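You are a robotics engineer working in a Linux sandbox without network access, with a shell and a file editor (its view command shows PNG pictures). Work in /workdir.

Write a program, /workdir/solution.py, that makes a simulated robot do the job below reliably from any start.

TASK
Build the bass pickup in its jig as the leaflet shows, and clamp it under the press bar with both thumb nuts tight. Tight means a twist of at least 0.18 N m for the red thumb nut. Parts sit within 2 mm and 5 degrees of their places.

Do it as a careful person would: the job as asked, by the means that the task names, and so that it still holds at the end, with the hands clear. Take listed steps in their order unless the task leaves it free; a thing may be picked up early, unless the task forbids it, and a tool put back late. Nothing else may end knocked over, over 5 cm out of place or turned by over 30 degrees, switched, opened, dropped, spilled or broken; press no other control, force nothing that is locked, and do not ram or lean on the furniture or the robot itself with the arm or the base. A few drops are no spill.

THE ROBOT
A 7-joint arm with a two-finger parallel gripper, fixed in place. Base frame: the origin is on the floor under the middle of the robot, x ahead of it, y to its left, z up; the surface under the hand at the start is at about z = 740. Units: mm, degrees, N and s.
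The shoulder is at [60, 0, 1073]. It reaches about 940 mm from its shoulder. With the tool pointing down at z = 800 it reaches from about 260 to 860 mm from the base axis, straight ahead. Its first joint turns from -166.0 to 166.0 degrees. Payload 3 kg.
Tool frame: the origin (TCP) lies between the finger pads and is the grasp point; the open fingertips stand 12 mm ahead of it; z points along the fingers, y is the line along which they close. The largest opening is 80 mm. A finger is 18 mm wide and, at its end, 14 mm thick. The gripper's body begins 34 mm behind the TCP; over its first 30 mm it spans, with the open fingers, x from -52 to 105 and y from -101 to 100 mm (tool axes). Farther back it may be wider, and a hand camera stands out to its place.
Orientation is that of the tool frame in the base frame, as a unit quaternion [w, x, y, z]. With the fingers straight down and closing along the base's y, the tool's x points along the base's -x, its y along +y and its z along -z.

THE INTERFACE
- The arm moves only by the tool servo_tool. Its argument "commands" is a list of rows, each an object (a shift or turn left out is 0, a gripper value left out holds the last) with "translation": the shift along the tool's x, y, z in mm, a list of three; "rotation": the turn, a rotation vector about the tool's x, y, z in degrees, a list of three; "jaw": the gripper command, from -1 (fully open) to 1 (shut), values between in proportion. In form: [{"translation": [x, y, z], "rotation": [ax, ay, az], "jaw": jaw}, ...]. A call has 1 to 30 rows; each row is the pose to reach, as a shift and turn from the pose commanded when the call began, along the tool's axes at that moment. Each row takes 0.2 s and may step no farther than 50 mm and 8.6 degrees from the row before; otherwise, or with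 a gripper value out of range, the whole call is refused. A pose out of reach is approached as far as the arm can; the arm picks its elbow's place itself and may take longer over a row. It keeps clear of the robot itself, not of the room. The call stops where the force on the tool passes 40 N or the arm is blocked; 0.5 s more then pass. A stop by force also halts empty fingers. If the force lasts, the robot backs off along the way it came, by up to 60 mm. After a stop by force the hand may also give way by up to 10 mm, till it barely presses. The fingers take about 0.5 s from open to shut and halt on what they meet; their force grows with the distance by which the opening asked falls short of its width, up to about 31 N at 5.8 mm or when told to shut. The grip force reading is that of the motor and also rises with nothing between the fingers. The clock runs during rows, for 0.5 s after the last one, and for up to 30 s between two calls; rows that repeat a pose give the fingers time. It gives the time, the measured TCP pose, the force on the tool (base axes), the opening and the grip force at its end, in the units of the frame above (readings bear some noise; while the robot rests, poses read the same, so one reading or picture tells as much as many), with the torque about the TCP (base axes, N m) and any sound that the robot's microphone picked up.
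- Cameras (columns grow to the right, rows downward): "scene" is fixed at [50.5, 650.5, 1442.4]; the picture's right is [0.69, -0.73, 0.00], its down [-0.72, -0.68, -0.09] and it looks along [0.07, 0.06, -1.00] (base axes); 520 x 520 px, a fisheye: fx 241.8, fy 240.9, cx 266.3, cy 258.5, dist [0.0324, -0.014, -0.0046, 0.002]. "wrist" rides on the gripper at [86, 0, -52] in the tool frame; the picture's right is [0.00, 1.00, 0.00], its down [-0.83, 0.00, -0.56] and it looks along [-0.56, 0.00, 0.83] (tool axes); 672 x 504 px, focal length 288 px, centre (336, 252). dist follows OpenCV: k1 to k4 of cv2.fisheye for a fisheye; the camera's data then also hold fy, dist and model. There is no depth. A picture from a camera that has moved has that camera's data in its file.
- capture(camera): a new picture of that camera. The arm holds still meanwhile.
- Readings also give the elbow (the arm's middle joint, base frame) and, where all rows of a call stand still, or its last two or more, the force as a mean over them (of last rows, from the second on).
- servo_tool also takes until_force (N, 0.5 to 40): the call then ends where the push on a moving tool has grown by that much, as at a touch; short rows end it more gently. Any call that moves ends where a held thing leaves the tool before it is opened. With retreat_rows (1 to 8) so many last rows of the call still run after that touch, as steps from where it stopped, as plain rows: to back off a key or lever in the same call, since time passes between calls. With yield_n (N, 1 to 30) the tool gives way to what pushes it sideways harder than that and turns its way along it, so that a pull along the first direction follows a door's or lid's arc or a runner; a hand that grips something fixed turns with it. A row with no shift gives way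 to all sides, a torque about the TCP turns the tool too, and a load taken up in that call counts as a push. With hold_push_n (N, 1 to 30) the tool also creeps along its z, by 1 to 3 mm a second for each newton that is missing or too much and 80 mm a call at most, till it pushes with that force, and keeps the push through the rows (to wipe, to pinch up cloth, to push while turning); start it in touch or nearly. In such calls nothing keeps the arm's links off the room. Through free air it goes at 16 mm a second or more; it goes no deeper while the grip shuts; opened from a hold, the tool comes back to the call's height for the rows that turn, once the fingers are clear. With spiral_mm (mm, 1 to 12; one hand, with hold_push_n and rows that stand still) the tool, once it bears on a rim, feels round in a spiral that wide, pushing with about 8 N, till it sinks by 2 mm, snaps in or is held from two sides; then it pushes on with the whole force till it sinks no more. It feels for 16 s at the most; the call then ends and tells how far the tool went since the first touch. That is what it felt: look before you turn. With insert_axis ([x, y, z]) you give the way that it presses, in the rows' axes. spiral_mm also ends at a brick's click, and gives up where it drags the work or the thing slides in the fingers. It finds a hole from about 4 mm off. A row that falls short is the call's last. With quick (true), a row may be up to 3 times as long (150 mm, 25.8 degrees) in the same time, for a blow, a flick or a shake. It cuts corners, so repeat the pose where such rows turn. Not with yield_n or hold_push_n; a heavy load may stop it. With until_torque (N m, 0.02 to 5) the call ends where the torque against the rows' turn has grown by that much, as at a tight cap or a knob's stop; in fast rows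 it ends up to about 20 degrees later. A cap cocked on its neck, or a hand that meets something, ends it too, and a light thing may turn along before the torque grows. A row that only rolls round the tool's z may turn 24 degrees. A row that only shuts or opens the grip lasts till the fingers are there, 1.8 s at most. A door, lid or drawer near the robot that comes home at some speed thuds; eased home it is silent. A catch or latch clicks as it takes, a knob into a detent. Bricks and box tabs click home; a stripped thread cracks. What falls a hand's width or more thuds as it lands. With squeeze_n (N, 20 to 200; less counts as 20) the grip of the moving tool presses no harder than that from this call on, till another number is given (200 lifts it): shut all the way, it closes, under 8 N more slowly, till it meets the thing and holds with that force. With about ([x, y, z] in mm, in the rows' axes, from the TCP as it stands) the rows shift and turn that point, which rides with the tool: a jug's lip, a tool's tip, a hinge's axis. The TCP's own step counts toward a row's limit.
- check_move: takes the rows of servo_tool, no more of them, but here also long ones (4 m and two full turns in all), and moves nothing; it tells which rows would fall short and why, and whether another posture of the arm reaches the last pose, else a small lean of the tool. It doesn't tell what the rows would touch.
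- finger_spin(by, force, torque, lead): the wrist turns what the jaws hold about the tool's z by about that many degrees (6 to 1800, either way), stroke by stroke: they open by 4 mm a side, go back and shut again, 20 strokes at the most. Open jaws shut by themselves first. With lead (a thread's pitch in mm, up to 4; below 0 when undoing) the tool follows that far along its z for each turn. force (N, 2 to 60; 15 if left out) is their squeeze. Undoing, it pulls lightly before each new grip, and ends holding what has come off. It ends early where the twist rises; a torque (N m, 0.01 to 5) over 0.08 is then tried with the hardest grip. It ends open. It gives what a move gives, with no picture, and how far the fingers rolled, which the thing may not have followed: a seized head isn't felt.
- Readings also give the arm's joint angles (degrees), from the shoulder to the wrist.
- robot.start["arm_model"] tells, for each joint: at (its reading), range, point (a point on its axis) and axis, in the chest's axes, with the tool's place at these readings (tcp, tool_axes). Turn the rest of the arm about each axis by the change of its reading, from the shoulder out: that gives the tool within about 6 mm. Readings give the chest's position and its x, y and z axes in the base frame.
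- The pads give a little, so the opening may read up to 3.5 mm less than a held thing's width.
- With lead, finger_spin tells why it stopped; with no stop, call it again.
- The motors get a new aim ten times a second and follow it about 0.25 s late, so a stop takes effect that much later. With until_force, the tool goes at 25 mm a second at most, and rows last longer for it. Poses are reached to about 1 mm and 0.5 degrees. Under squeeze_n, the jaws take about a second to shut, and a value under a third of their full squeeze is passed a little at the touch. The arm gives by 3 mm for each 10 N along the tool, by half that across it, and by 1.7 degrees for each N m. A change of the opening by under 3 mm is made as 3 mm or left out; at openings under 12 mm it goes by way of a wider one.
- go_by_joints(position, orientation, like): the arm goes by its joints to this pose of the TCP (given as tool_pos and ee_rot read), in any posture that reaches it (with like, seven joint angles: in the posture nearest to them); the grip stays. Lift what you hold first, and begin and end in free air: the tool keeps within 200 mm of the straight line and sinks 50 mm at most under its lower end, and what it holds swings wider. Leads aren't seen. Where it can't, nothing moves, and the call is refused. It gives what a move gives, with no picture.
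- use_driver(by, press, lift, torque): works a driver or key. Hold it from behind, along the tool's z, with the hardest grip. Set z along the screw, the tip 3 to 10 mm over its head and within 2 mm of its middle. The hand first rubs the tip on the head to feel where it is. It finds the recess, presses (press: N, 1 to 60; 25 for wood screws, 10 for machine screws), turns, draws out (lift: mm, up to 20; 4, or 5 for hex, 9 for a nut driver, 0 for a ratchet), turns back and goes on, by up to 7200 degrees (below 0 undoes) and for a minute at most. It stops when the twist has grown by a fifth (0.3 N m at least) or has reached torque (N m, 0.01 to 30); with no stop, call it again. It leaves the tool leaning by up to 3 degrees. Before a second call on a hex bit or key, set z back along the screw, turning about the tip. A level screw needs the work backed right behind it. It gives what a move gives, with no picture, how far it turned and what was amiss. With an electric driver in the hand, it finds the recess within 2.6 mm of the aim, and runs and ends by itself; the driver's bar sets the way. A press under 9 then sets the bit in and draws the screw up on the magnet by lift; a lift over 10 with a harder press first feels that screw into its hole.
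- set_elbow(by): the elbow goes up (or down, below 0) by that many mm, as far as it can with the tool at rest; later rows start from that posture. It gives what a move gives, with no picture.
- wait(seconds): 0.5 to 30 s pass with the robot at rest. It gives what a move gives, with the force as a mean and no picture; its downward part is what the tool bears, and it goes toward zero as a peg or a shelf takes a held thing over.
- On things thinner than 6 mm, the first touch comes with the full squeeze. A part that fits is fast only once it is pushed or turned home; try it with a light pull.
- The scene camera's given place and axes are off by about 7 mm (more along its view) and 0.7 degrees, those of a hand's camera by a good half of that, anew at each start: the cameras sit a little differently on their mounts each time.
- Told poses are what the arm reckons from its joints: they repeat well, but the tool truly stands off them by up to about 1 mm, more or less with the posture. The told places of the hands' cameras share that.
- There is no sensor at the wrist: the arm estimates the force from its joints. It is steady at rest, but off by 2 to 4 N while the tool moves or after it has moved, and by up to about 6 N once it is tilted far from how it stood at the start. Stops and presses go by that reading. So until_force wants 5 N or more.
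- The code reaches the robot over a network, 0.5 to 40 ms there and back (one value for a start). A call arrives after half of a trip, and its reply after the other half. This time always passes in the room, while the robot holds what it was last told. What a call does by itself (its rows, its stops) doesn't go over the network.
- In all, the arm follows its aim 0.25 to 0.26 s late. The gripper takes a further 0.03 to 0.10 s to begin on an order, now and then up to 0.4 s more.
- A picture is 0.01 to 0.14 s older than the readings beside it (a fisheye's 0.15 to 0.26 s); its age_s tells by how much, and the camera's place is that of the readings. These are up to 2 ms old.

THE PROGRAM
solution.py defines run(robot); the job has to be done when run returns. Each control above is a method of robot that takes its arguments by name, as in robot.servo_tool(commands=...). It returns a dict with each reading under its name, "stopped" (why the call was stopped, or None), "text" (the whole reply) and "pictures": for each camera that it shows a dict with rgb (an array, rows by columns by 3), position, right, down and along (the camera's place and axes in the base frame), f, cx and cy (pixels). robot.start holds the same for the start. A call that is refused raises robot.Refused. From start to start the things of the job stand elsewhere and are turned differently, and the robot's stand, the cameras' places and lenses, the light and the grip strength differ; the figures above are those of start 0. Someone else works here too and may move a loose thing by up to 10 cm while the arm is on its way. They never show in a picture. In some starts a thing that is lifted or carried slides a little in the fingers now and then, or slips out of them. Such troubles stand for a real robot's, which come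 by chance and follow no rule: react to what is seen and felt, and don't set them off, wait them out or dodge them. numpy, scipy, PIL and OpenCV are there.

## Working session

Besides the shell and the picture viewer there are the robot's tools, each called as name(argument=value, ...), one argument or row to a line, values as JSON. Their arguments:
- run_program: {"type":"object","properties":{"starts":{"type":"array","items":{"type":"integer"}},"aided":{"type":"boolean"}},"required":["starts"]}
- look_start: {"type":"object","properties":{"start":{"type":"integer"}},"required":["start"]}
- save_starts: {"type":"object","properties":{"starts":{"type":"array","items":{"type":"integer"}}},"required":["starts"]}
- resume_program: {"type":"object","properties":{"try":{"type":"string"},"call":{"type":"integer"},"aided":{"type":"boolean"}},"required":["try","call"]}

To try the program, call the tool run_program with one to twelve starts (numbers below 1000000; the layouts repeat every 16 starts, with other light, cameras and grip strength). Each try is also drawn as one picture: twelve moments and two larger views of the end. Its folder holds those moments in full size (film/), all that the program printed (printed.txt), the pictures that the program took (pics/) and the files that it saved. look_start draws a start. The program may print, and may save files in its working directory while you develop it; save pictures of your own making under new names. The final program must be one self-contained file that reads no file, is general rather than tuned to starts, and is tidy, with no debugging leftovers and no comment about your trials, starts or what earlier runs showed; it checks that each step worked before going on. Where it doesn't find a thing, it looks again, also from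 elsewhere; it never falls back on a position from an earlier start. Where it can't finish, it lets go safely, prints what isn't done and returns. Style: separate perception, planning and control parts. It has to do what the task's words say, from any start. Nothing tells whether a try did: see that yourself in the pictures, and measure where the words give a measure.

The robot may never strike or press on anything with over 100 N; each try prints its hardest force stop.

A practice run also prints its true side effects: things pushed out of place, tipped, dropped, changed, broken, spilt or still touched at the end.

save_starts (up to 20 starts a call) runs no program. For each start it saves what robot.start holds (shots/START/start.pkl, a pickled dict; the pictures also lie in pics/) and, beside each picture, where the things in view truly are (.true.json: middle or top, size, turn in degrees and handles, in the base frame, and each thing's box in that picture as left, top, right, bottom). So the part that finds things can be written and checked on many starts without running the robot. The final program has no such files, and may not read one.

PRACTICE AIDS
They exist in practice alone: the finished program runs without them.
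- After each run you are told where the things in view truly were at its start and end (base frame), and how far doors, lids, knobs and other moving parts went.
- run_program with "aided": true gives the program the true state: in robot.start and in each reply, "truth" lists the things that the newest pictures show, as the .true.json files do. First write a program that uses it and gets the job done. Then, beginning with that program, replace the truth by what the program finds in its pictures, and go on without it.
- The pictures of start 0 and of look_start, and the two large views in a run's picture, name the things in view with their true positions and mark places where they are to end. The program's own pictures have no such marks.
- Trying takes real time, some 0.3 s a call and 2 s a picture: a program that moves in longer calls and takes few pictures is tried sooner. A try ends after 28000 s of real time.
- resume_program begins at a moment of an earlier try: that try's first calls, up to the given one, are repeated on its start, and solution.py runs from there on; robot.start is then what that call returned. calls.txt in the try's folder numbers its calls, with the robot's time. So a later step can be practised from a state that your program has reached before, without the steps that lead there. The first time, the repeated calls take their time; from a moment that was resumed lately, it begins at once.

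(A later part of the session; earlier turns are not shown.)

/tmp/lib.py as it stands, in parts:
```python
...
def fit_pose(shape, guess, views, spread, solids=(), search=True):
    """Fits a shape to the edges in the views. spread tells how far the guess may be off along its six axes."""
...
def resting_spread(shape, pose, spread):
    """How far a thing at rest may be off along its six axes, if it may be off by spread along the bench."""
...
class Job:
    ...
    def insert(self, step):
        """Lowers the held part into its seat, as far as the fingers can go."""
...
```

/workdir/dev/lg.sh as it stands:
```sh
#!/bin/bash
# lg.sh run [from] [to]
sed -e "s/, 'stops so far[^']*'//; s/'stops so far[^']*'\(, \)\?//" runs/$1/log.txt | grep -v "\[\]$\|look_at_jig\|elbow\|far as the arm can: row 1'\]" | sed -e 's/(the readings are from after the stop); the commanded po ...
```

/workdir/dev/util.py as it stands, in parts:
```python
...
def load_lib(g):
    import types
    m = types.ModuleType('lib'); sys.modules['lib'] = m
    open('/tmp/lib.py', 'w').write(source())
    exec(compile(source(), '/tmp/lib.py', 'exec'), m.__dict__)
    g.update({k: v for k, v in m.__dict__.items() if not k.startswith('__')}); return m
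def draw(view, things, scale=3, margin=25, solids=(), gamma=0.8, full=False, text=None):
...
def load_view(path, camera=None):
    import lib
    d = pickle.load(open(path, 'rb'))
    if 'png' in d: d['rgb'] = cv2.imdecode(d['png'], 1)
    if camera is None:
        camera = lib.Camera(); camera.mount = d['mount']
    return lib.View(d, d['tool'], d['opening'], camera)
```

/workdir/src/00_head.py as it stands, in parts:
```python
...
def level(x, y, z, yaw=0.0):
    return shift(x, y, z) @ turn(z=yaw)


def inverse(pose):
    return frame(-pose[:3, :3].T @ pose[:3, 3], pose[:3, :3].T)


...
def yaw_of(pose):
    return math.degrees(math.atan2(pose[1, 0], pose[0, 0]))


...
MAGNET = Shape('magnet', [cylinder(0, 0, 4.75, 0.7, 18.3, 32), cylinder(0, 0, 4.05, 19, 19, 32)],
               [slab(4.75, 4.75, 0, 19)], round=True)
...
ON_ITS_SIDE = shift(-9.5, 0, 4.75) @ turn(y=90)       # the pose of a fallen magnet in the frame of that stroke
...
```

run_program(
  starts=[3,1,2,5,6,8,10,11,15,17],
)

```text
start 3: the program ran to its end; ended at 1056 s after 666 calls; force stops 0; side effects: none; picture: runs/021_start3/film.png
truly, at the start (base frame, mm): brass baseplate middle [457.0, 257.0, 746.0], turned -97.0 degrees; wound coil middle [712.0, 493.0, 747.0], turned -90.0 degrees; rod magnet middle [905.0, 88.0, 749.0], turned -153.0 degrees; rod magnet middle [751.0, 394.0, 749.0], turned 77.0 degrees; rod magnet middle [724.0, 292.0, 749.0], turned 79.0 degrees; rod magnet middle [492.0, 175.0, 749.0], turned -50.0 degrees; rod magnet middle [599.0, 189.0, 749.0], turned -31.0 degrees; rod magnet middle [788.0, 42.0, 749.0], turned -4.0 degrees; rod magnet middle [773.0, 281.0, 749.0], turned 111.0 degrees; rod magnet middle [592.0, 417.0, 749.0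], turned 165.0 degrees; pickup cover shell middle [567.0, 636.0, 748.0], turned 155.0 degrees; press bar middle [718.0, 65.0, 746.0], turned -104.0 degrees; red thumb nut middle [648.0, -89.0, 747.0], turned 119.0 degrees; red thumb nut middle [475.0, 77.0, 747.0], turned 46.0 degrees; magnet holder middle [610.0, 75.0, 748.0], turned -90.0 degrees
truly, at the end (base frame, mm): brass baseplate middle [645.0, 300.0, 762.0], turned -90.0 degrees; wound coil middle [656.0, 300.0, 766.0], turned -90.0 degrees; wound coil middle [634.0, 299.0, 766.0], turned -90.0 degrees; rod magnet middle [698.0, 266.0, 749.0], turned -129.0 degrees; rod magnet middle [634.0, 309.0, 768.0], turned 150.0 degrees; rod magnet middle [694.0, 280.0, 749.0], turned 138.0 degrees; rod magnet middle [656.0, 291.0, 768.0], turned 146.0 degrees; rod magnet middle [634.0, 271.0, 768.0], turned -1.0 degrees; rod magnet middle [634.0, 328.0, 768.0], turned 11.0 degrees; rod magnet middle [634.0, 290.0, 768.0], turned -174.0 degrees; rod magnet middle [656.0, 271.0, 768.0], turned -12.0 degrees; pickup cover shell middle [567.0, 636.0, 748.0], turned 155.0 degrees; press bar middle [721.0, -1.0, 746.0], turned -90.0 degrees; red thumb nut middle [648.0, -89.0, 747.0], turned 119.0 degrees; red thumb nut middle [475.0, 77.0, 747.0], turned 46.0 degrees; pickup leaflet middle [910.0, 372.0, 873.0], turned -88.0 degrees
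Trying again: a move fell short (stopped in row 4: the held thing left the tool; the commanded pose is now the measured one).
Trying again: practice drop of the coil.
Trying again: practice drop of the magnet.
Trying again: practice drop of the magnet.
Trying again: practice drop of the magnet.
Trying again: practice drop of the magnet.
Trying again: the magnet is out of reach.
Trying again: the magnet is out of reach.
Trying again: the magnet is out of reach.
Trying again: the magnet is out of reach.
Trying again: the magnet is out of reach.
Trying again: the magnet is out of reach.
Stopped: the magnet is out of reach. Not done: fit a magnet (2), fit a cover (1), fit a press bar (1), fit a thumb nut (2), tighten a thumb nut (2).
real time 1095 s, 666 calls, 209 pictures

start 1: the program ran to its end; ended at 1726 s after 949 calls; force stops 0; side effects: none; picture: runs/021_start1/film.png
truly, at the start (base frame, mm): brass baseplate middle [714.0, 432.0, 746.0], turned 144.0 degrees; wound coil middle [458.0, 174.0, 747.0], turned -67.0 degrees; wound coil middle [720.0, 230.0, 747.0], turned 94.0 degrees; rod magnet middle [435.0, 77.0, 749.0], turned -83.0 degrees; rod magnet middle [633.0, -180.0, 749.0], turned -119.0 degrees; rod magnet middle [580.0, 315.0, 749.0], turned -26.0 degrees; rod magnet middle [586.0, -137.0, 749.0], turned -7.0 degrees; rod magnet middle [696.0, -257.0, 749.0], turned 19.0 degrees; rod magnet middle [697.0, -87.0, 749.0], turned 35.0 degrees; rod magnet middle [743.0, -68.0, 749.0], turned 117.0 degrees; rod magnet middle [436.0, -197.0, 749.0], turned -33.0 degrees; pickup cover shell middle [572.0, 530.0, 748.0], turned -131.0 degrees; press bar middle [852.0, -151.0, 746.0], turned -160.0 degrees; red thumb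 nut middle [494.0, -9.0, 747.0], turned -170.0 degrees; red thumb nut middle [554.0, 188.0, 747.0], turned -84.0 degrees; magnet holder middle [610.0, -25.0, 748.0], turned -90.0 degrees
truly, at the end (base frame, mm): brass baseplate middle [645.0, 200.0, 762.0], turned 90.0 degrees; pickup cover shell middle [646.0, 200.0, 767.0], turned -90.0 degrees; press bar middle [645.0, 199.0, 784.0], turned 90.0 degrees; red thumb nut middle [645.0, 132.0, 798.0], turned -83.0 degrees; red thumb nut middle [645.0, 268.0, 798.0], turned -35.0 degrees; magnet holder middle [610.0, -25.0, 748.0], turned -90.0 degrees; pickup leaflet middle [928.0, 252.0, 873.0], turned -89.0 degrees; plate rest middle [585.0, 400.0, 745.0], turned -90.0 degrees
Trying again: practice drop of the baseplate.
Trying again: practice drop of the coil.
Trying again: practice drop of the coil.
Trying again: practice drop of the magnet.
Trying again: practice drop of the magnet.
Trying again: practice drop of the magnet.
Trying again: practice drop of the magnet.
Trying again: a move fell short (stopped in row 7: the held thing left the tool; the commanded pose is now the measured one).
Trying again: practice drop of the magnet.
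Trying again: practice drop of the cover.
Trying again: practice drop of the press bar.
Trying again: practice drop of the thumb nut.
A thumb nut is tight at about 0.31 N m.
A thumb nut is tight at about 0.49 N m.
The pickup is built and clamped.
real time 1681 s, 949 calls, 272 pictures

start 2: the program ran to its end; ended at 3921 s after 2587 calls; force stops 0; side effects: none; picture: runs/021_start2/film.png
truly, at the start (base frame, mm): brass baseplate middle [583.0, 414.0, 753.0], turned 154.0 degrees; wound coil middle [734.0, 192.0, 747.0], turned -63.0 degrees; wound coil middle [531.0, 161.0, 747.0], turned 131.0 degrees; rod magnet middle [441.0, -26.0, 749.0], turned -19.0 degrees; rod magnet middle [682.0, 64.0, 749.0], turned -28.0 degrees; rod magnet middle [530.0, 259.0, 749.0], turned -159.0 degrees; rod magnet middle [578.0, 280.0, 749.0], turned 143.0 degrees; rod magnet middle [383.0, 17.0, 749.0], turned -82.0 degrees; rod magnet middle [601.0, 85.0, 749.0], turned 20.0 degrees; rod magnet middle [493.0, -69.0, 749.0], turned 33.0 degrees; pickup cover shell middle [710.0, 498.0, 748.0], turned 109.0 degrees; press bar middle [891.0, -81.0, 746.0], turned -163.0 degrees; red thumb nut middle [619.0, -221.0, 747.0], turned -34.0 degrees; red thumb nut middle [704.0, -103.0, 747.0], turned 26.0 degrees; plate rest middle [626.0, 415.0, 745.0], turned -103.0 degrees
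truly, at the end (base frame, mm): brass baseplate middle [645.0, 200.0, 762.0], turned 90.0 degrees; wound coil middle [656.0, 200.0, 766.0], turned 90.0 degrees; wound coil middle [633.0, 200.0, 766.0], turned 90.0 degrees; rod magnet middle [655.0, 190.0, 768.0], turned -79.0 degrees; rod magnet middle [633.0, 190.0, 768.0], turned -12.0 degrees; rod magnet middle [501.0, 280.0, 745.0], turned 60.0 degrees; rod magnet middle [633.0, 209.0, 768.0], turned 29.0 degrees; rod magnet middle [656.0, 171.0, 768.0], turned 106.0 degrees; rod magnet middle [634.0, 228.0, 768.0], turned -67.0 degrees; rod magnet middle [633.0, 171.0, 768.0], turned 51.0 degrees; rod magnet middle [483.0, -78.0, 745.0], turned -48.0 degrees; pickup cover shell middle [710.0, 498.0, 748.0], turned 109.0 degrees; press bar middle [891.0, -81.0, 746.0], turned -163.0 degrees; red thumb nut middle [619.0, -221.0, 747.0], turned -34.0 degrees; plate rest middle [626.0, 415.0, 745.0], turned -103.0 degrees; magnet holder middle [610.0, -25.0, 748.0], turned -90.0 degrees
Trying again: practice drop of the baseplate.
Trying again: a move fell short (stopped in row 4: the held thing left the tool; the commanded pose is now the measured one).
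Trying again: practice drop of the magnet.
Trying again: practice drop of the magnet.
Trying again: a move fell short (stopped in row 4: the held thing left the tool; the commanded pose is now the measured one).
Trying again: the magnet is no longer where it was.
Trying again: the magnet is no longer where it was.
Trying again: a move fell short (stopped in row 3: the held thing left the tool; the commanded pose is now the measured one).
Trying again: the magnet is no longer where it was.
Trying again: the magnet is no longer where it was.
Trying again: there is no good hold of the magnet.
Trying again: there is no good hold of the magnet.
Trying again: there is no good hold of the magnet.
Trying again: there is no good hold of the magnet.
Trying again: there is no good hold of the magnet.
Trying again: there is no good hold of the magnet.
Trying again: there is no good hold of the magnet.
Stopped: there is no good hold of the magnet. Not done: fit a magnet (2), fit a cover (1), fit a press bar (1), fit a thumb nut (2), tighten a thumb nut (2).
real time 3095 s, 2587 calls, 756 pictures

start 5: the program ran to its end; ended at 1097 s after 671 calls; force stops 0; side effects: none; picture: runs/021_start5/film.png
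truly, at the start (base frame, mm): brass baseplate middle [437.0, 684.0, 746.0], turned -18.0 degrees; wound coil middle [437.0, 379.0, 747.0], turned -41.0 degrees; wound coil middle [333.0, 480.0, 747.0], turned -16.0 degrees; rod magnet middle [540.0, 572.0, 749.0], turned -74.0 degrees; rod magnet middle [686.0, 488.0, 749.0], turned -16.0 degrees; rod magnet middle [717.0, 522.0, 749.0], turned 19.0 degrees; rod magnet middle [521.0, 426.0, 749.0], turned -37.0 degrees; rod magnet middle [589.0, 580.0, 749.0], turned -3.0 degrees; rod magnet middle [819.0, 78.0, 749.0], turned -24.0 degrees; rod magnet middle [736.0, 406.0, 749.0], turned 18.0 degrees; rod magnet middle [731.0, 132.0, 749.0], turned -127.0 degrees; pickup cover shell middle [233.0, 692.0, 748.0], turned -162.0 degrees; press bar middle [493.0, 210.0, 746.0], turned 145.0 degrees; red thumb nut middle [867.0, 216.0, 747.0], turned -125.0 degrees; red thumb nut middle [788.0, 316.0, 747.0], turned -32.0 degrees
truly, at the end (base frame, mm): brass baseplate middle [598.0, 456.0, 762.0], turned -45.0 degrees; wound coil middle [590.0, 448.0, 766.0], turned -45.0 degrees; wound coil middle [606.0, 464.0, 766.0], turned -45.0 degrees; rod magnet middle [583.0, 455.0, 768.0], turned -56.0 degrees; rod magnet middle [597.0, 441.0, 768.0], turned 11.0 degrees; rod magnet middle [586.0, 484.0, 768.0], turned 11.0 degrees; rod magnet middle [610.0, 428.0, 768.0], turned 24.0 degrees; rod magnet middle [599.0, 471.0, 768.0], turned -101.0 degrees; rod magnet middle [613.0, 457.0, 768.0], turned 34.0 degrees; rod magnet middle [570.0, 468.0, 768.0], turned 34.0 degrees; rod magnet middle [626.0, 444.0, 768.0], turned -47.0 degrees; pickup cover shell middle [455.0, 482.0, 748.0], turned 143.0 degrees; press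 bar middle [493.0, 210.0, 746.0], turned 145.0 degrees; plate rest middle [411.0, 557.0, 745.0], turned -44.0 degrees; pickup leaflet middle [765.0, 668.0, 873.0], turned -48.0 degrees
Trying again: practice drop of the coil.
Trying again: a move fell short (stopped in row 4: the held thing left the tool; the commanded pose is now the measured one).
Trying again: the magnet is no longer where it was.
Trying again: the magnet is not seen in the fingers.
Trying again: practice drop of the magnet.
Trying again: practice drop of the magnet.
Trying again: the magnet is no longer where it was.
Trying again: practice drop of the cover.
Stopped: no cover is to be found. Not done: fit a cover (1), fit a press bar (1), fit a thumb nut (2), tighten a thumb nut (2).
real time 1127 s, 671 calls, 228 pictures

start 6: the program crashed; ended at 1052 s after 686 calls; force stops 0; side effects: none; picture: runs/021_start6/film.png
truly, at the start (base frame, mm): brass baseplate middle [509.0, 302.0, 746.0], turned -169.0 degrees; wound coil middle [553.0, 393.0, 747.0], turned 143.0 degrees; wound coil middle [798.0, 405.0, 747.0], turned 68.0 degrees; rod magnet middle [660.0, -9.0, 749.0], turned 86.0 degrees; rod magnet middle [730.0, -86.0, 749.0], turned 82.0 degrees; rod magnet middle [787.0, 200.0, 749.0], turned -29.0 degrees; rod magnet middle [797.0, 106.0, 749.0], turned -124.0 degrees; rod magnet middle [614.0, 288.0, 749.0], turned -129.0 degrees; rod magnet middle [793.0, 274.0, 749.0], turned 168.0 degrees; rod magnet middle [794.0, 331.0, 749.0], turned 164.0 degrees; rod magnet middle [598.0, 85.0, 749.0], turned 124.0 degrees; press bar middle [530.0, 115.0, 746.0], turned -62.0 degrees; red thumb nut middle [753.0, -34.0, 747.0], turned -11.0 degrees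; red thumb nut middle [788.0, 50.0, 747.0], turned 69.0 degrees; magnet holder middle [660.0, 125.0, 748.0], turned -90.0 degrees
truly, at the end (base frame, mm): brass baseplate middle [695.0, 350.0, 762.0], turned 90.0 degrees; pickup cover shell middle [695.0, 350.0, 767.0], turned -90.0 degrees; press bar middle [695.0, 349.0, 784.0], turned -90.0 degrees; red thumb nut middle [640.0, 358.0, 754.0], turned 163.0 degrees; plate rest middle [635.0, 550.0, 745.0], turned -90.0 degrees; pickup leaflet middle [956.0, 303.0, 873.0], turned -96.0 degrees
Trying again: practice drop of the magnet.
Trying again: practice drop of the magnet.
Trying again: practice drop of the magnet.
Trying again: practice drop of the magnet.
Trying again: practice drop of the magnet.
Trying again: practice drop of the thumb nut.
Trying again: the thumb nut is not seen in its place.
real time 1074 s, 686 calls, 209 pictures
Traceback (most recent call last):
  File "solution.py", line 1880, in run
    try: _run(robot)
         ~~~~^^^^^^^
  File "solution.py", line 1797, in run
    job.carry_out()
    ~~~~~~~~~~~~~^^
  File "solution.py", line 1777, in carry_out
    self.persist(self.fit, step)
    ~~~~~~~~~~~~^^^^^^^^^^^^^^^^
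  File "solution.py", line 1768, in persist
    return action(*arguments)
  File "solution.py", line 1825, in g
    r = f(self, *a, **k)
  File "solution.py", line 1732, in fit
    self.fetch(step.shape)
    ~~~~~~~~~~^^^^^^^^^^^^
  File "solution.py", line 1610, in fetch
    elif self.take(move.thing, move.grasp):
         ~~~~~~~~~^^^^^^^^^^^^^^^^^^^^^^^^
  File "solution.py", line 1825, in g
    r = f(self, *a, **k)
  File "solution.py", line 1529, in take
    self.sight(thing)
    ~~~~~~~~~~^^^^^^^
  File "solution.py", line 1511, in sight
    if not self.bench.refit(thing, views):
           ~~~~~~~~~~~~~~~~^^^^^^^^^^^^^^
  File "solution.py", line 824, in refit
    fit = fit_pose(shape, thing.pose, near, resting_spread(shape, thing.pose, spread), solids)
  File "solution.py", line 1864, in fit_pose
    log(f'fit {who} v{getattr(views[0], "n", -1)} {shape.name} q{r.quality:.2f} s{r.share:.2f}', step_between(guess, r.pose))
                              ~~~~~^^^
IndexError: list index out of range

start 8: the program ran to its end; ended at 1519 s after 791 calls; force stops 0; side effects: none; picture: runs/021_start8/film.png
truly, at the start (base frame, mm): brass baseplate middle [492.0, 286.0, 746.0], turned 14.0 degrees; wound coil middle [744.0, 399.0, 747.0], turned 98.0 degrees; wound coil middle [512.0, 464.0, 747.0], turned 152.0 degrees; rod magnet middle [526.0, 135.0, 749.0], turned 28.0 degrees; rod magnet middle [723.0, 251.0, 749.0], turned 98.0 degrees; rod magnet middle [517.0, -49.0, 749.0], turned 178.0 degrees; rod magnet middle [678.0, -34.0, 749.0], turned 158.0 degrees; rod magnet middle [603.0, -16.0, 749.0], turned -65.0 degrees; rod magnet middle [511.0, 19.0, 749.0], turned 110.0 degrees; rod magnet middle [725.0, 189.0, 749.0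], turned 41.0 degrees; pickup cover shell middle [466.0, 564.0, 748.0], turned 31.0 degrees; press bar middle [790.0, -79.0, 746.0], turned 87.0 degrees; red thumb nut middle [584.0, 235.0, 747.0], turned 124.0 degrees; red thumb nut middle [475.0, 113.0, 747.0], turned -9.0 degrees; magnet holder middle [610.0, 125.0, 748.0], turned -90.0 degrees
truly, at the end (base frame, mm): brass baseplate middle [645.0, 350.0, 762.0], turned 90.0 degrees; pickup cover shell middle [645.0, 350.0, 767.0], turned -90.0 degrees; press bar middle [645.0, 350.0, 784.0], turned 90.0 degrees; red thumb nut middle [645.0, 418.0, 798.0], turned 122.0 degrees; red thumb nut middle [645.0, 282.0, 798.0], turned -40.0 degrees; magnet holder middle [610.0, 125.0, 748.0], turned -90.0 degrees; pickup leaflet middle [898.0, 418.0, 873.0], turned -85.0 degrees; plate rest middle [585.0, 550.0, 745.0], turned -90.0 degrees
Trying again: practice drop of the baseplate.
Trying again: practice drop of the coil.
Trying again: practice drop of the magnet.
Trying again: practice drop of the magnet.
Trying again: practice drop of the magnet.
Trying again: practice drop of the cover.
Trying again: practice drop of the press bar.
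A thumb nut is tight at about 0.38 N m.
A thumb nut is tight at about 0.46 N m.
The pickup is built and clamped.
real time 1524 s, 791 calls, 230 pictures

start 10: the program ran to its end; ended at 1203 s after 620 calls; force stops 0; side effects: none; picture: runs/021_start10/film.png
truly, at the start (base frame, mm): brass baseplate middle [714.0, 426.0, 746.0], turned -30.0 degrees; wound coil middle [697.0, 304.0, 747.0], turned -173.0 degrees; wound coil middle [732.0, 234.0, 747.0], turned -38.0 degrees; rod magnet middle [741.0, -103.0, 749.0], turned 27.0 degrees; rod magnet middle [633.0, -243.0, 749.0], turned 23.0 degrees; rod magnet middle [559.0, 138.0, 749.0], turned -42.0 degrees; rod magnet middle [674.0, -44.0, 749.0], turned 55.0 degrees; rod magnet middle [830.0, -164.0, 749.0], turned 77.0 degrees; rod magnet middle [472.0, 178.0, 749.0], turned -48.0 degrees; rod magnet middle [544.0, 24.0, 749.0], turned 139.0 degrees; rod magnet middle [406.0, -103.0, 749.0], turned 67.0 degrees; pickup cover shell middle [569.0, 434.0, 748.0], turned -143.0 degrees; press bar middle [810.0, -241.0, 746.0], turned -9.0 degrees; red thumb nut middle [446.0, -282.0, 747.0], turned 177.0 degrees; red thumb nut middle [750.0, 10.0, 747.0], turned -13.0 degrees; magnet holder middle [610.0, -125.0, 748.0], turned -90.0 degrees
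truly, at the end (base frame, mm): brass baseplate middle [645.0, 100.0, 762.0], turned -90.0 degrees; pickup cover shell middle [645.0, 101.0, 767.0], turned -89.0 degrees; press bar middle [644.0, 100.0, 784.0], turned 90.0 degrees; red thumb nut middle [645.0, 32.0, 798.0], turned -106.0 degrees; red thumb nut middle [645.0, 168.0, 798.0], turned 50.0 degrees; magnet holder middle [610.0, -125.0, 748.0], turned -90.0 degrees; pickup leaflet middle [887.0, 84.0, 873.0], turned -91.0 degrees; plate rest middle [585.0, 303.0, 745.0], turned -89.0 degrees
Trying again: practice drop of the baseplate.
Trying again: practice drop of the magnet.
Trying again: practice drop of the cover.
Trying again: practice drop of the thumb nut.
Trying again: practice drop of the thumb nut.
A thumb nut is tight at about 0.35 N m.
A thumb nut is tight at about 0.31 N m.
The pickup is built and clamped.
real time 1230 s, 620 calls, 174 pictures

start 11: the program ran to its end; ended at 2395 s after 1355 calls; force stops 0; side effects: none; picture: runs/021_start11/film.png
truly, at the start (base frame, mm): brass baseplate middle [763.0, 479.0, 746.0], turned -60.0 degrees; wound coil middle [733.0, 246.0, 747.0], turned -36.0 degrees; wound coil middle [615.0, 504.0, 747.0], turned 87.0 degrees; rod magnet middle [814.0, -208.0, 749.0], turned 163.0 degrees; rod magnet middle [680.0, -186.0, 749.0], turned -65.0 degrees; rod magnet middle [541.0, -16.0, 749.0], turned 38.0 degrees; rod magnet middle [615.0, -125.0, 749.0], turned 64.0 degrees; rod magnet middle [747.0, 0.0, 749.0], turned -67.0 degrees; rod magnet middle [697.0, 109.0, 749.0], turned 111.0 degrees; rod magnet middle [466.0, -102.0, 749.0], turned 98.0 degrees; rod magnet middle [733.0, 124.0, 749.0], turned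 37.0 degrees; pickup cover shell middle [525.0, 229.0, 748.0], turned 124.0 degrees; press bar middle [701.0, 5.0, 746.0], turned -92.0 degrees; red thumb nut middle [442.0, 174.0, 747.0], turned 8.0 degrees; red thumb nut middle [426.0, -24.0, 747.0], turned 143.0 degrees; magnet holder middle [610.0, -25.0, 748.0], turned -90.0 degrees
truly, at the end (base frame, mm): brass baseplate middle [645.0, 200.0, 762.0], turned -90.0 degrees; pickup cover shell middle [645.0, 200.0, 767.0], turned 90.0 degrees; press bar middle [645.0, 200.0, 784.0], turned -90.0 degrees; red thumb nut middle [645.0, 268.0, 798.0], turned -12.0 degrees; red thumb nut middle [645.0, 132.0, 798.0], turned 154.0 degrees; magnet holder middle [610.0, -25.0, 748.0], turned -90.0 degrees; pickup leaflet middle [895.0, 140.0, 873.0], turned -89.0 degrees; plate rest middle [585.0, 400.0, 745.0], turned -90.0 degrees
Trying again: a move fell short (stopped in row 4: the held thing left the tool; the commanded pose is now the measured one).
Trying again: practice drop of the magnet.
Trying again: practice drop of the magnet.
Trying again: the magnet is no longer where it was.
Trying again: the magnet is no longer where it was.
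Trying again: the magnet is no longer where it was.
Trying again: the magnet is no longer where it was.
Trying again: practice drop of the magnet.
Trying again: the magnet is no longer where it was.
Trying again: there is no good hold of the magnet.
Trying again: the magnet is no longer where it was.
Trying again: a move fell short (stopped in row 4: the held thing left the tool; the commanded pose is now the measured one).
Trying again: the magnet is no longer where it was.
Trying again: a move fell short (stopped in row 17: the held thing left the tool; the commanded pose is now the measured one).
Trying again: practice drop of the press bar.
A thumb nut is tight at about 0.38 N m.
A thumb nut is tight at about 0.47 N m.
The pickup is built and clamped.
real time 2174 s, 1355 calls, 402 pictures

start 15: the program ran to its end; ended at 1549 s after 827 calls; force stops 0; side effects: none; picture: runs/021_start15/film.png
truly, at the start (base frame, mm): brass baseplate middle [500.0, 82.0, 746.0], turned -37.0 degrees; wound coil middle [491.0, 240.0, 747.0], turned 93.0 degrees; wound coil middle [678.0, 427.0, 747.0], turned -67.0 degrees; rod magnet middle [715.0, 277.0, 749.0], turned -130.0 degrees; rod magnet middle [722.0, -194.0, 749.0], turned -17.0 degrees; rod magnet middle [637.0, -143.0, 749.0], turned -160.0 degrees; rod magnet middle [552.0, -230.0, 749.0], turned 125.0 degrees; rod magnet middle [588.0, 310.0, 749.0], turned -134.0 degrees; rod magnet middle [733.0, -114.0, 749.0], turned 21.0 degrees; rod magnet middle [797.0, 255.0, 749.0], turned -14.0 degrees; rod magnet middle [708.0, 33.0, 749.0], turned -129.0 degrees; pickup cover shell middle [470.0, 484.0, 748.0], turned -147.0 degrees; press bar middle [832.0, -116.0, 746.0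], turned -93.0 degrees; red thumb nut middle [708.0, 87.0, 747.0], turned 46.0 degrees; red thumb nut middle [756.0, -74.0, 747.0], turned 41.0 degrees; magnet holder middle [610.0, -25.0, 748.0], turned -90.0 degrees
truly, at the end (base frame, mm): brass baseplate middle [645.0, 200.0, 762.0], turned -90.0 degrees; pickup cover shell middle [645.0, 201.0, 767.0], turned -90.0 degrees; press bar middle [645.0, 200.0, 784.0], turned -90.0 degrees; red thumb nut middle [645.0, 268.0, 798.0], turned -15.0 degrees; red thumb nut middle [645.0, 132.0, 798.0], turned 41.0 degrees; magnet holder middle [610.0, -25.0, 748.0], turned -90.0 degrees; pickup leaflet middle [922.0, 213.0, 873.0], turned -88.0 degrees; plate rest middle [585.0, 400.0, 745.0], turned -90.0 degrees
Trying again: practice drop of the coil.
Trying again: practice drop of the coil.
Trying again: the coil is no longer where it was.
Trying again: practice drop of the magnet.
Trying again: practice drop of the magnet.
Trying again: practice drop of the magnet.
Trying again: practice drop of the magnet.
Trying again: the magnet is no longer where it was.
Trying again: practice drop of the magnet.
A thumb nut is tight at about 0.34 N m.
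A thumb nut is tight at about 0.55 N m.
The pickup is built and clamped.
real time 1555 s, 827 calls, 234 pictures

start 17: the program ran to its end; ended at 1340 s after 809 calls; force stops 0; side effects: none; picture: runs/021_start17/film.png
truly, at the start (base frame, mm): brass baseplate middle [714.0, 432.0, 746.0], turned 144.0 degrees; wound coil middle [458.0, 174.0, 747.0], turned -67.0 degrees; wound coil middle [720.0, 230.0, 747.0], turned 94.0 degrees; rod magnet middle [435.0, 77.0, 749.0], turned -83.0 degrees; rod magnet middle [633.0, -180.0, 749.0], turned -119.0 degrees; rod magnet middle [586.0, -137.0, 749.0], turned -7.0 degrees; rod magnet middle [696.0, -257.0, 749.0], turned 19.0 degrees; rod magnet middle [697.0, -87.0, 749.0], turned 35.0 degrees; rod magnet middle [743.0, -68.0, 749.0], turned 117.0 degrees; rod magnet middle [436.0, -197.0, 749.0], turned -33.0 degrees; pickup cover shell middle [572.0, 530.0, 748.0], turned -131.0 degrees; press bar middle [852.0, -151.0, 746.0], turned -160.0 degrees; red thumb nut middle [494.0, -9.0, 747.0], turned -170.0 degrees; red thumb nut middle [554.0, 188.0, 747.0], turned -84.0 degrees; magnet holder middle [610.0, -25.0, 748.0], turned -90.0 degrees
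truly, at the end (base frame, mm): brass baseplate middle [645.0, 200.0, 762.0], turned 90.0 degrees; wound coil middle [633.0, 199.0, 766.0], turned -90.0 degrees; wound coil middle [656.0, 199.0, 766.0], turned 89.0 degrees; rod magnet middle [656.0, 209.0, 768.0], turned 70.0 degrees; rod magnet middle [656.0, 171.0, 768.0], turned -90.0 degrees; rod magnet middle [633.0, 171.0, 768.0], turned -41.0 degrees; rod magnet middle [633.0, 228.0, 768.0], turned 23.0 degrees; rod magnet middle [656.0, 228.0, 768.0], turned 151.0 degrees; rod magnet middle [634.0, 209.0, 768.0], turned 66.0 degrees; rod magnet middle [634.0, 190.0, 768.0], turned 148.0 degrees; rod magnet middle [656.0, 190.0, 768.0], turned 11.0 degrees; pickup cover shell middle [647.0, 299.0, 775.0], turned -129.0 degrees; press bar middle [852.0, -151.0, 746.0], turned -160.0 degrees; red thumb nut middle [461.0, -80.0, 747.0], turned -156.0 degrees; red thumb nut middle [481.0, 299.0, 747.0], turned -83.0 degrees; plate rest middle [585.0, 400.0, 745.0], turned -90.0 degrees
Trying again: practice drop of the coil.
Trying again: practice drop of the magnet.
Trying again: practice drop of the magnet.
Trying again: the magnet is out of reach.
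Trying again: practice drop of the cover.
Stopped: no cover is to be found. Not done: fit a cover (1), fit a press bar (1), fit a thumb nut (2), tighten a thumb nut (2).
real time 1287 s, 809 calls, 281 pictures
```

```bash
cd /workdir; sed -i 's/getattr(views\[0\], "n", -1)/getattr(views[0] if len(views) else 0, "n", -1)/' dev/dbg.py; W=190 dev/lg.sh 021_start2 | grep -n "" | sed -n '/no good hold/{=;q}'; W=190 dev/lg.sh 021_start2 | grep "take(\|set_down\|update\|fit_hold\|!!\|DROP\|FORCED\|refit" | sed -n 55,135p
```

```text
390
fit fit_hold v73 magnet q0.54 s0.60 [-0.1  0.  -0.1  0.2 -0.2  0. ] -> True
fit fit_hold v74 magnet q0.63 s0.59 [-0.1  0.1  0.1  0.1  0.1  0. ]
fit fit_hold v74 magnet q0.77 s0.59 [-1.1  0.1  1.   0.3 -0.7  0. ]
fit fit_hold v74 magnet q0.77 s0.59 [-3.1  0.2  1.4  0.3  5.4 -0. ]
take(magnet@[747.8  72.1 739.7]/y0/t0, G[-0. -0. 23.] y15 t0 o24) #243
fit refit v76 magnet q0.51 s1.00 [-0.5 -0.3  0.   0.  -0.  -0. ]
fit refit v77 magnet q0.52 s1.00 [ 0.  -0.1  0.   0.  -0.  -0. ]
fit fit_hold v78 magnet q0.67 s0.58 [-0.1 -0.1 -0.1  0.  -0.1  0. ] -> True
DROP magnet [667.  176.6 807.5] jig frame [-23.6 -22.3  51.4]
!! Setback('practice drop of the magnet')
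take(magnet@[685.2 157.2 755. ]/y-0/t0, G[ 0. -0. 23.] y150 t0 o24) #265
fit refit v84 magnet q0.65 s0.90 [-1.   1.   0.1 -0.   0.  -0. ]
fit refit v85 magnet q0.62 s0.92 [ 0.4 -0.1  0.  -0.   0.  -0. ]
fit fit_hold v86 magnet q0.65 s0.58 [-0.1  0.1  0.1  0.2  0.   0. ] -> True
fit fit_hold v87 magnet q0.78 s0.58 [-0.1 -0.  -0.   0.   0.1  0. ]
take(magnet@[440.8 -26.6 739.9]/y0/t0, G[-0. -0. 23.] y60 t0 o24) #282
fit refit v89 magnet q0.58 s1.00 [ 0.2  0.1 -0.   0.   0.   0. ]
fit refit v90 magnet q0.56 s1.00 [ 0.1  0.3  0.  -0.  -0.  -0. ]
fit fit_hold v91 magnet q0.63 s0.60 [ 0.4 -0.1 -0.  -0.1 -0.5  0. ]
fit fit_hold v91 magnet q0.65 s0.60 [ 0.8 -0.1 -0.3 -0.2 -0.7 -0. ] -> True
DROP magnet [606.2 163.2 808.3] jig frame [-36.9  38.5  52.2]
!! Setback('practice drop of the magnet')
take(magnet_@[495.1 270.3 739.8]/y173/t0, G[-12.3  -0.    1.8] y-0 t139 o24) #303 -> False
take(magnet@[493.4 -69.2 739.7]/y0/t0, G[-0. -0. 23.] y60 t0 o24) #307
fit refit v97 magnet q0.51 s1.00 [ 0.1  0.2 -0.   0.   0.   0. ]
fit refit v98 magnet q0.55 s1.00 [0.1 0.3 0.  0.  0.  0. ]
!! Setback('a move fell short (stopped in row 4: the held thing left the tool; the commanded pose is now the measured one)')
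take(magnet@[382.3  16.7 739.7]/y0/t0, G[-0. -0. 23.] y75 t0 o24) #325
fit refit v103 magnet q0.50 s1.00 [ 0.4 -0.  -0.   0.  -0.   0. ]
fit refit v104 magnet q0.45 s1.00 [ 0.   0.7  0.   0.  -0.  -0. ]
fit fit_hold v105 magnet q0.49 s0.58 [-0.  -0.1 -0.   0.1 -0.2  0. ] -> True
fit fit_hold v106 magnet q0.53 s0.58 [-0.1  0.  -0.   0.1  0.2  0. ]
take(magnet_@[592.1 271.5 739.8]/y98/t0, G[-9.4  5.1 10.4] y80 t88 o27) #343 -> False
take(magnet_@[593.6 271.2 739.8]/y91/t0, G[-9.4  5.2  9.5] y80 t90 o26) #345
set_down() #355
update [111, 114] new: ['magnet_@[495.3 270.9 739.7]/y148/t0'] gone: ['magnet_@[496.  271.3 739.8]/y170/t0'] -> [2]
take(magnet_@[557.1 280.6 739.7]/y98/t0, G[-10.7   0.   17.2] y0 t41 o24) #368
fit fit_hold v117 magnet q0.51 s0.64 [ 0.5  0.   0.5  0.3 -1.2  0. ] -> True
set_down() #379
take(magnet@[560.  280.  739.7]/y30/t0, G[-0. -0. 23.] y90 t0 o24) #383
fit refit v118 magnet q0.55 s1.00 [-0.5  0.4 -0.   0.   0.   0. ]
fit refit v119 magnet q0.50 s1.00 [-0.   0.1  0.   0.  -0.  -0. ]
fit fit_hold v120 magnet q0.49 s0.58 [-0.  -0.1  0.  -0.1 -0.1 -0. ] -> True
fit fit_hold v121 magnet q0.68 s0.58 [-0.   0.1  0.1 -0.  -0.1 -0. ]
take(magnet_@[574.1 121.9 739.7]/y173/t0, G[-8.1 -0.   9.5] y-146 t90 o24) #400
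!! Setback('the magnet is no longer where it was')
take(magnet_@[495.  270.3 739.8]/y173/t0, G[-12.3  -0.    1.8] y-0 t139 o24) #412 -> False
take(magnet_@[574.4 122.1 739.7]/y173/t0, G[-8.1 -0.   9.5] y-146 t90 o24) #415
!! Setback('the magnet is no longer where it was')
take(magnet_@[495.3 270.3 739.8]/y173/t0, G[-12.3  -0.    1.8] y-0 t139 o24) #428 -> False
take(magnet_@[574.6 124.5 739.7]/y173/t0, G[-8.1 -0.   9.5] y-146 t90 o24) #432
fit fit_hold v137 magnet q0.56 s0.49 [-0.4 -0.   0.1  0.   0.4 -0. ]
fit fit_hold v137 magnet q0.65 s0.49 [ 0.3 -0.   0.3  0.   2.4 -0. ] -> True
set_down() #443
!! Setback('a move fell short (stopped in row 3: the held thing left the tool; the commanded pose is now the measured one)')
take(magnet_@[495.3 270.8 739.8]/y173/t0, G[-12.3  -0.    1.8] y-0 t139 o24) #455 -> False
take(magnet_@[571.2 121.  739.8]/y173/t0, G[-8.1 -0.   9.5] y-146 t90 o24) #459
!! Setback('the magnet is no longer where it was')
take(magnet_@[571.  121.1 739.7]/y173/t0, G[-8.1 -0.   9.5] y-146 t90 o24) #472
!! Setback('the magnet is no longer where it was')
take(magnet_@[571.6 123.5 739.7]/y173/t0, G[-8.1 -0.   9.5] y-146 t90 o24) #486
fit fit_hold v155 magnet q0.57 s0.45 [ 0.2 -0.1  0.1  0.6  0.8 -0. ] -> True
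set_down() #498
update [156, 159] new: ['magnet_@[519.4 119.6 739.7]/y123/t0'] gone: ['magnet_@[520.  120.  739.7]/y-60/t0'] -> [2]
take(magnet_@[519.4 119.6 739.7]/y123/t0, G[-10.7   0.   17.2] y0 t41 o24) #511
fit fit_hold v162 magnet q0.51 s0.61 [ 0.8 -0.2  0.   0.8 -2.3 -0. ] -> True
set_down() #522
take(magnet@[520.  120.  739.7]/y90/t0, G[-0.  0. 23.] y0 t0 o24) #527
fit refit v163 magnet q0.56 s1.00 [-0.9 -0.3 -0.   0.  -0.   0. ]
fit refit v164 magnet q0.53 s1.00 [-0.1 -0.2 -0.   0.  -0.   0. ]
fit fit_hold v165 magnet q0.40 s0.58 [ 0.2  0.   0.   0.2 -0.2  0. ] -> True
fit fit_hold v166 magnet q0.71 s0.58 [-0.1  0.   0.1  0.1  0.   0. ]
take(magnet_@[495.8 269.9 739.8]/y170/t0, G[-8.1  0.   9.5] y180 t90 o24) #545
fit fit_hold v170 magnet q0.46 s0.48 [ 0.2 -0.  -0.   0.1 -0.8  0. ] -> True
set_down() #555
take(magnet_@[499.8 276.4 739.7]/y148/t0, G[-8.1  0.   9.5] y180 t90 o24) #568
fit fit_hold v177 magnet q0.45 s0.47 [-0.5  0.  -0.1 -0.6  0.7  0. ] -> True
set_down() #578
take(magnet_@[498.9 277.5 739.7]/y148/t0, G[-8.1  0.   9.5] y180 t90 o24) #592
fit fit_hold v184 magnet q0.46 s0.48 [ 0.1 -0.  -0.   0.4 -0.1  0. ] -> True
set_down() #602
```

```bash
cd /workdir; W=230 dev/lg.sh 021_start2 | grep -n "#400" ; W=230 dev/lg.sh 021_start2 | sed -n '/#400/,/#443/p' | head -50; cat dev/at.py | head -20
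```

```text
232:fit(magnet) #400
233:take(magnet_@[574.1 121.9 739.7]/y173/t0, G[-8.1 -0.   9.5] y-146 t90 o24) #400
fit(magnet) #400
take(magnet_@[574.1 121.9 739.7]/y173/t0, G[-8.1 -0.   9.5] y-146 t90 o24) #400
!! Setback('the magnet is no longer where it was')
recover() #402
look_around([574.1 121.9 778.3]) #404 -> [2]
fit(magnet) #412
take(magnet_@[495.  270.3 739.8]/y173/t0, G[-12.3  -0.    1.8] y-0 t139 o24) #412 -> False
take(magnet_@[574.4 122.1 739.7]/y173/t0, G[-8.1 -0.   9.5] y-146 t90 o24) #415
!! Setback('the magnet is no longer where it was')
recover() #417
look_around([575.1 121.6 779. ]) #419 -> [2]
fit(magnet) #427
take(magnet_@[495.3 270.3 739.8]/y173/t0, G[-12.3  -0.    1.8] y-0 t139 o24) #428 -> False
take(magnet_@[574.6 124.5 739.7]/y173/t0, G[-8.1 -0.   9.5] y-146 t90 o24) #432
lower(26.6, 2.0) #435 -> -0.43
lower(4.0, 0.50) #438
* t673 [575.2 124.  752. ] F [-0.5  0.6  0.8] o 23.5 ["stopped in row 8: touch"] -> 2.7
fit fit_hold v137 magnet q0.56 s0.49 [-0.4 -0.   0.1  0.   0.4 -0. ]
fit fit_hold v137 magnet q0.65 s0.49 [ 0.3 -0.   0.3  0.   2.4 -0. ] -> True
set_down() #443
"""at.py run:view:x,y,z[:half] ... -> view/a.png, crops round a 3D point"""
import sys; sys.path.insert(0,'dev')
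from util import *; m=load_lib(globals())
ims=[]
for a in sys.argv[1:]:
    run,ns,p,*h=a.split(':'); p=np.array(list(map(float,p.split(',')))); h=int(h[0]) if h else 80
    for n in ns.split(','):
        v=load_view(f'runs/{run}/v_{int(n):03d}.pkl'); c=np.clip(v.project(p),[h,h],[672-h,504-h]).astype(int)
        im=cv2.resize((255*(v.image[c[1]-h:c[1]+h,c[0]-h:c[0]+h]/255)**0.8).astype(np.uint8),(250,250),interpolation=cv2.INTER_CUBIC)
        cv2.putText(im,f'{run[-7:]} {n}',(2,12),0,0.45,(255,255,0),1,cv2.LINE_AA); ims.append(im)
while len(ims)%4: ims.append(0*ims[0])
cv2.imwrite('view/a.png',np.vstack([np.hstack(ims[i:i+4]) for i in range(0,len(ims),4)])[...,::-1])
```

```bash
cd /workdir; export OMP_NUM_THREADS=1; cat > dev/t35.py <<'E'
import sys; sys.path.insert(0,'dev')
from util import *; m=load_lib(globals())
np.set_printoptions(precision=1,suppress=True,linewidth=200)
run=sys.argv[1]; x,y,yaw=map(float,sys.argv[2].split(',')); ims=[]
for n in range(int(sys.argv[3]),int(sys.argv[4])):
    v=load_view(f'runs/{run}/v_{n:03d}.pkl')
    if math.dist(v.tool[:2,3],(x,y))>40 or v.tool[2,3]>800: continue
    pose=level(x,y,739.7,yaw)@ON_ITS_SIDE
    f=fit_pose(MAGNET,pose,[v],resting_spread(MAGNET,pose,2.0))
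    c=f.pose@inverse(ON_ITS_SIDE)
    print(n,v.tool[:3,3],round(f.quality,2),round(f.share,2),c[:3,3],round(yaw_of(c)))
    ims.append(cv2.resize(draw(v,[(MAGNET,f.pose)],4,22,text=f'{n} q{f.quality:.2f}'),(300,300)))
ims=ims[:12]
while len(ims)%4: ims.append(0*ims[0])
cv2.imwrite('view/a.png',np.vstack([np.hstack(ims[i:i+4]) for i in range(0,len(ims),4)])[...,::-1])
E
python3 dev/t35.py 021_start2 574.3,122.5,173 120 156
```

```text
123 [574.1 121.9 778.3] 0.32 1.0 [574.7 124.  739.7] 173
129 [575.1 121.6 779. ] 0.31 1.0 [574.6 123.8 739.7] 173
135 [574.5 124.5 778.2] 0.21 1.0 [572.9 123.7 739.7] 173
136 [573.7 123.8 752.1] 0.65 1.0 [574.7 123.6 739.8] 172
137 [575.  123.9 781.6] 0.03 1.0 [572.2 122.8 739.7] 173
143 [571.1 120.5 778.7] 0.3 1.0 [578.3 121.8 739.8] 172
148 [571.4 121.  778.7] 0.29 1.0 [578.  122.  739.8] 172
153 [571.3 123.7 779. ] 0.27 1.0 [577.8 121.7 739.8] 171
154 [571.5 122.5 752.1] 0.53 1.0 [571.7 122.4 739.7] 168
155 [571.2 122.2 782.2] 0.02 1.0 [573.4 121.4 739.7] 174
```

View /workdir/view/a.png

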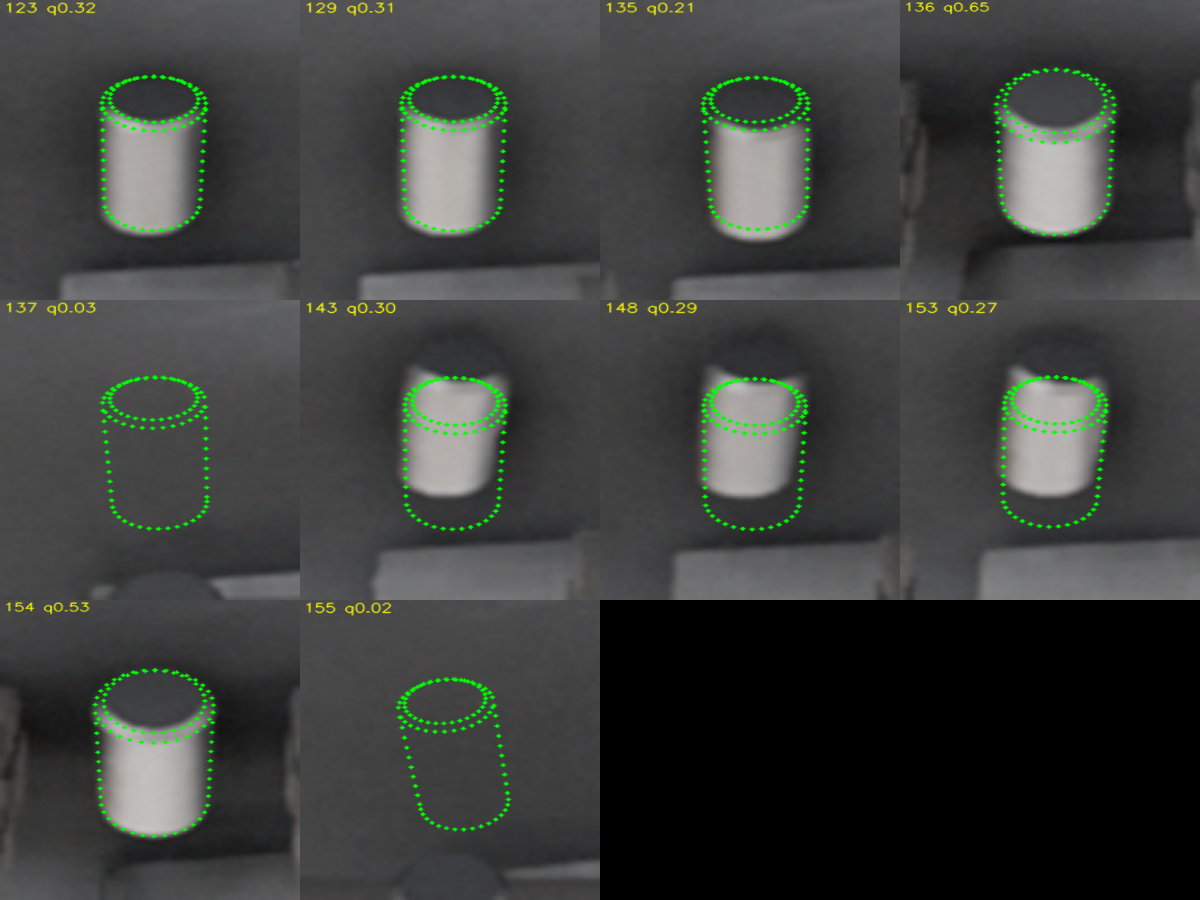

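```bash
cd /workdir; W=170 dev/lg.sh 021_start11 | grep "take(magnet_\|set_down\|update\|!!\|DROP\|FORCED" | sed -n 8,60p | sed 's/G\[.*\] y/G y/' | cut -c1-150
```

```text
FORCED 45 [-3.9  0.   8.9] lean 10
take(magnet_@[ 602.6 -139.9  740. ]/y74/t0, G y76 t83 o27) #251
set_down() #261
DROP magnet [779.2 -27.  892.9] jig frame [-226.8 -134.1  136.5]
!! Setback('practice drop of the magnet')
take(magnet_@[790.5 -53.2 740. ]/y124/t0, G y-102 t85 o28) #333
!! Setback('the magnet is no longer where it was')
take(magnet_@[789.7 -53.4 740. ]/y124/t0, G y-102 t85 o28) #345
!! Setback('the magnet is no longer where it was')
take(magnet_@[789.8 -53.2 740. ]/y124/t0, G y-102 t85 o28) #357
!! Setback('the magnet is no longer where it was')
take(magnet_@[789.9 -52.9 740. ]/y124/t0, G y-102 t85 o28) #369
!! Setback('the magnet is no longer where it was')
take(magnet_@[789.7 -53.3 740.1]/y124/t0, G y-102 t85 o28) #381 -> False
take(magnet_@[788.8 -54.  740.1]/y134/t0, G y-103 t84 o28) #384
set_down() #393
update [133, 136] new: ['magnet_@[ 743.4 -121.1  740. ]/y148/t0'] gone: ['magnet_@[ 740. -120.  740.]/y-90/t0'] -> [2]
take(magnet_@[ 743.4 -121.1  740. ]/y148/t0, G y-180 t80 o24) #405
set_down() #416
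take(magnet_@[ 739.1 -119.7  740.1]/y99/t0, G y-0 t139 o24) #428
set_down() #441
DROP magnet [676.7 170.1 807.6] jig frame [-29.7 -31.8  51.2]
!! Setback('practice drop of the magnet')
take(magnet_@[719.5 173.  740.1]/y99/t0, G y0 t80 o16) #466 -> False
take(magnet_@[717.8 172.7 740. ]/y101/t0, G y-90 t90 o28) #468
set_down() #478
update [157, 160] new: ['magnet_@[719.5 319.1 740.1]/y123/t0'] gone: ['magnet_@[720. 320. 740.]/y-60/t0'] -> [2]
take(magnet_@[719.5 319.1 740.1]/y123/t0, G y0 t41 o24) #490
set_down() #500
take(magnet_@[ 597.8 -137.5  740.1]/y50/t0, G y180 t90 o24) #534
set_down() #544
take(magnet_@[ 601.5 -141.7  740. ]/y50/t0, G y180 t90 o24) #556
!! Setback('the magnet is no longer where it was')
take(magnet_@[ 601.  -141.6  740.1]/y50/t0, G y180 t90 o24) #568
set_down() #578
take(magnet_@[ 601.6 -140.7  740. ]/y50/t0, G y180 t90 o24) #590
set_down() #601
take(magnet_@[ 600.9 -140.7  740. ]/y50/t0, G y180 t90 o24) #614
set_down() #624
take(magnet_@[ 601.5 -140.4  740. ]/y50/t0, G y180 t90 o24) #637
set_down() #649
take(magnet_@[ 601.6 -140.1  740. ]/y50/t0, G y180 t90 o24) #662
set_down() #673
take(magnet_@[ 600.6 -140.9  740. ]/y50/t0, G y180 t90 o24) #686
set_down() #698
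take(magnet_@[ 601.2 -140.2  740. ]/y50/t0, G y180 t90 o24) #711
set_down() #721
take(magnet_@[ 600.9 -140.5  740. ]/y50/t0, G y180 t90 o24) #734
set_down() #745
take(magnet_@[ 601.1 -141.5  740. ]/y50/t0, G y180 t90 o24) #757
set_down() #769
take(magnet_@[ 601.1 -140.9  740. ]/y50/t0, G y180 t90 o24) #782
set_down() #793
```

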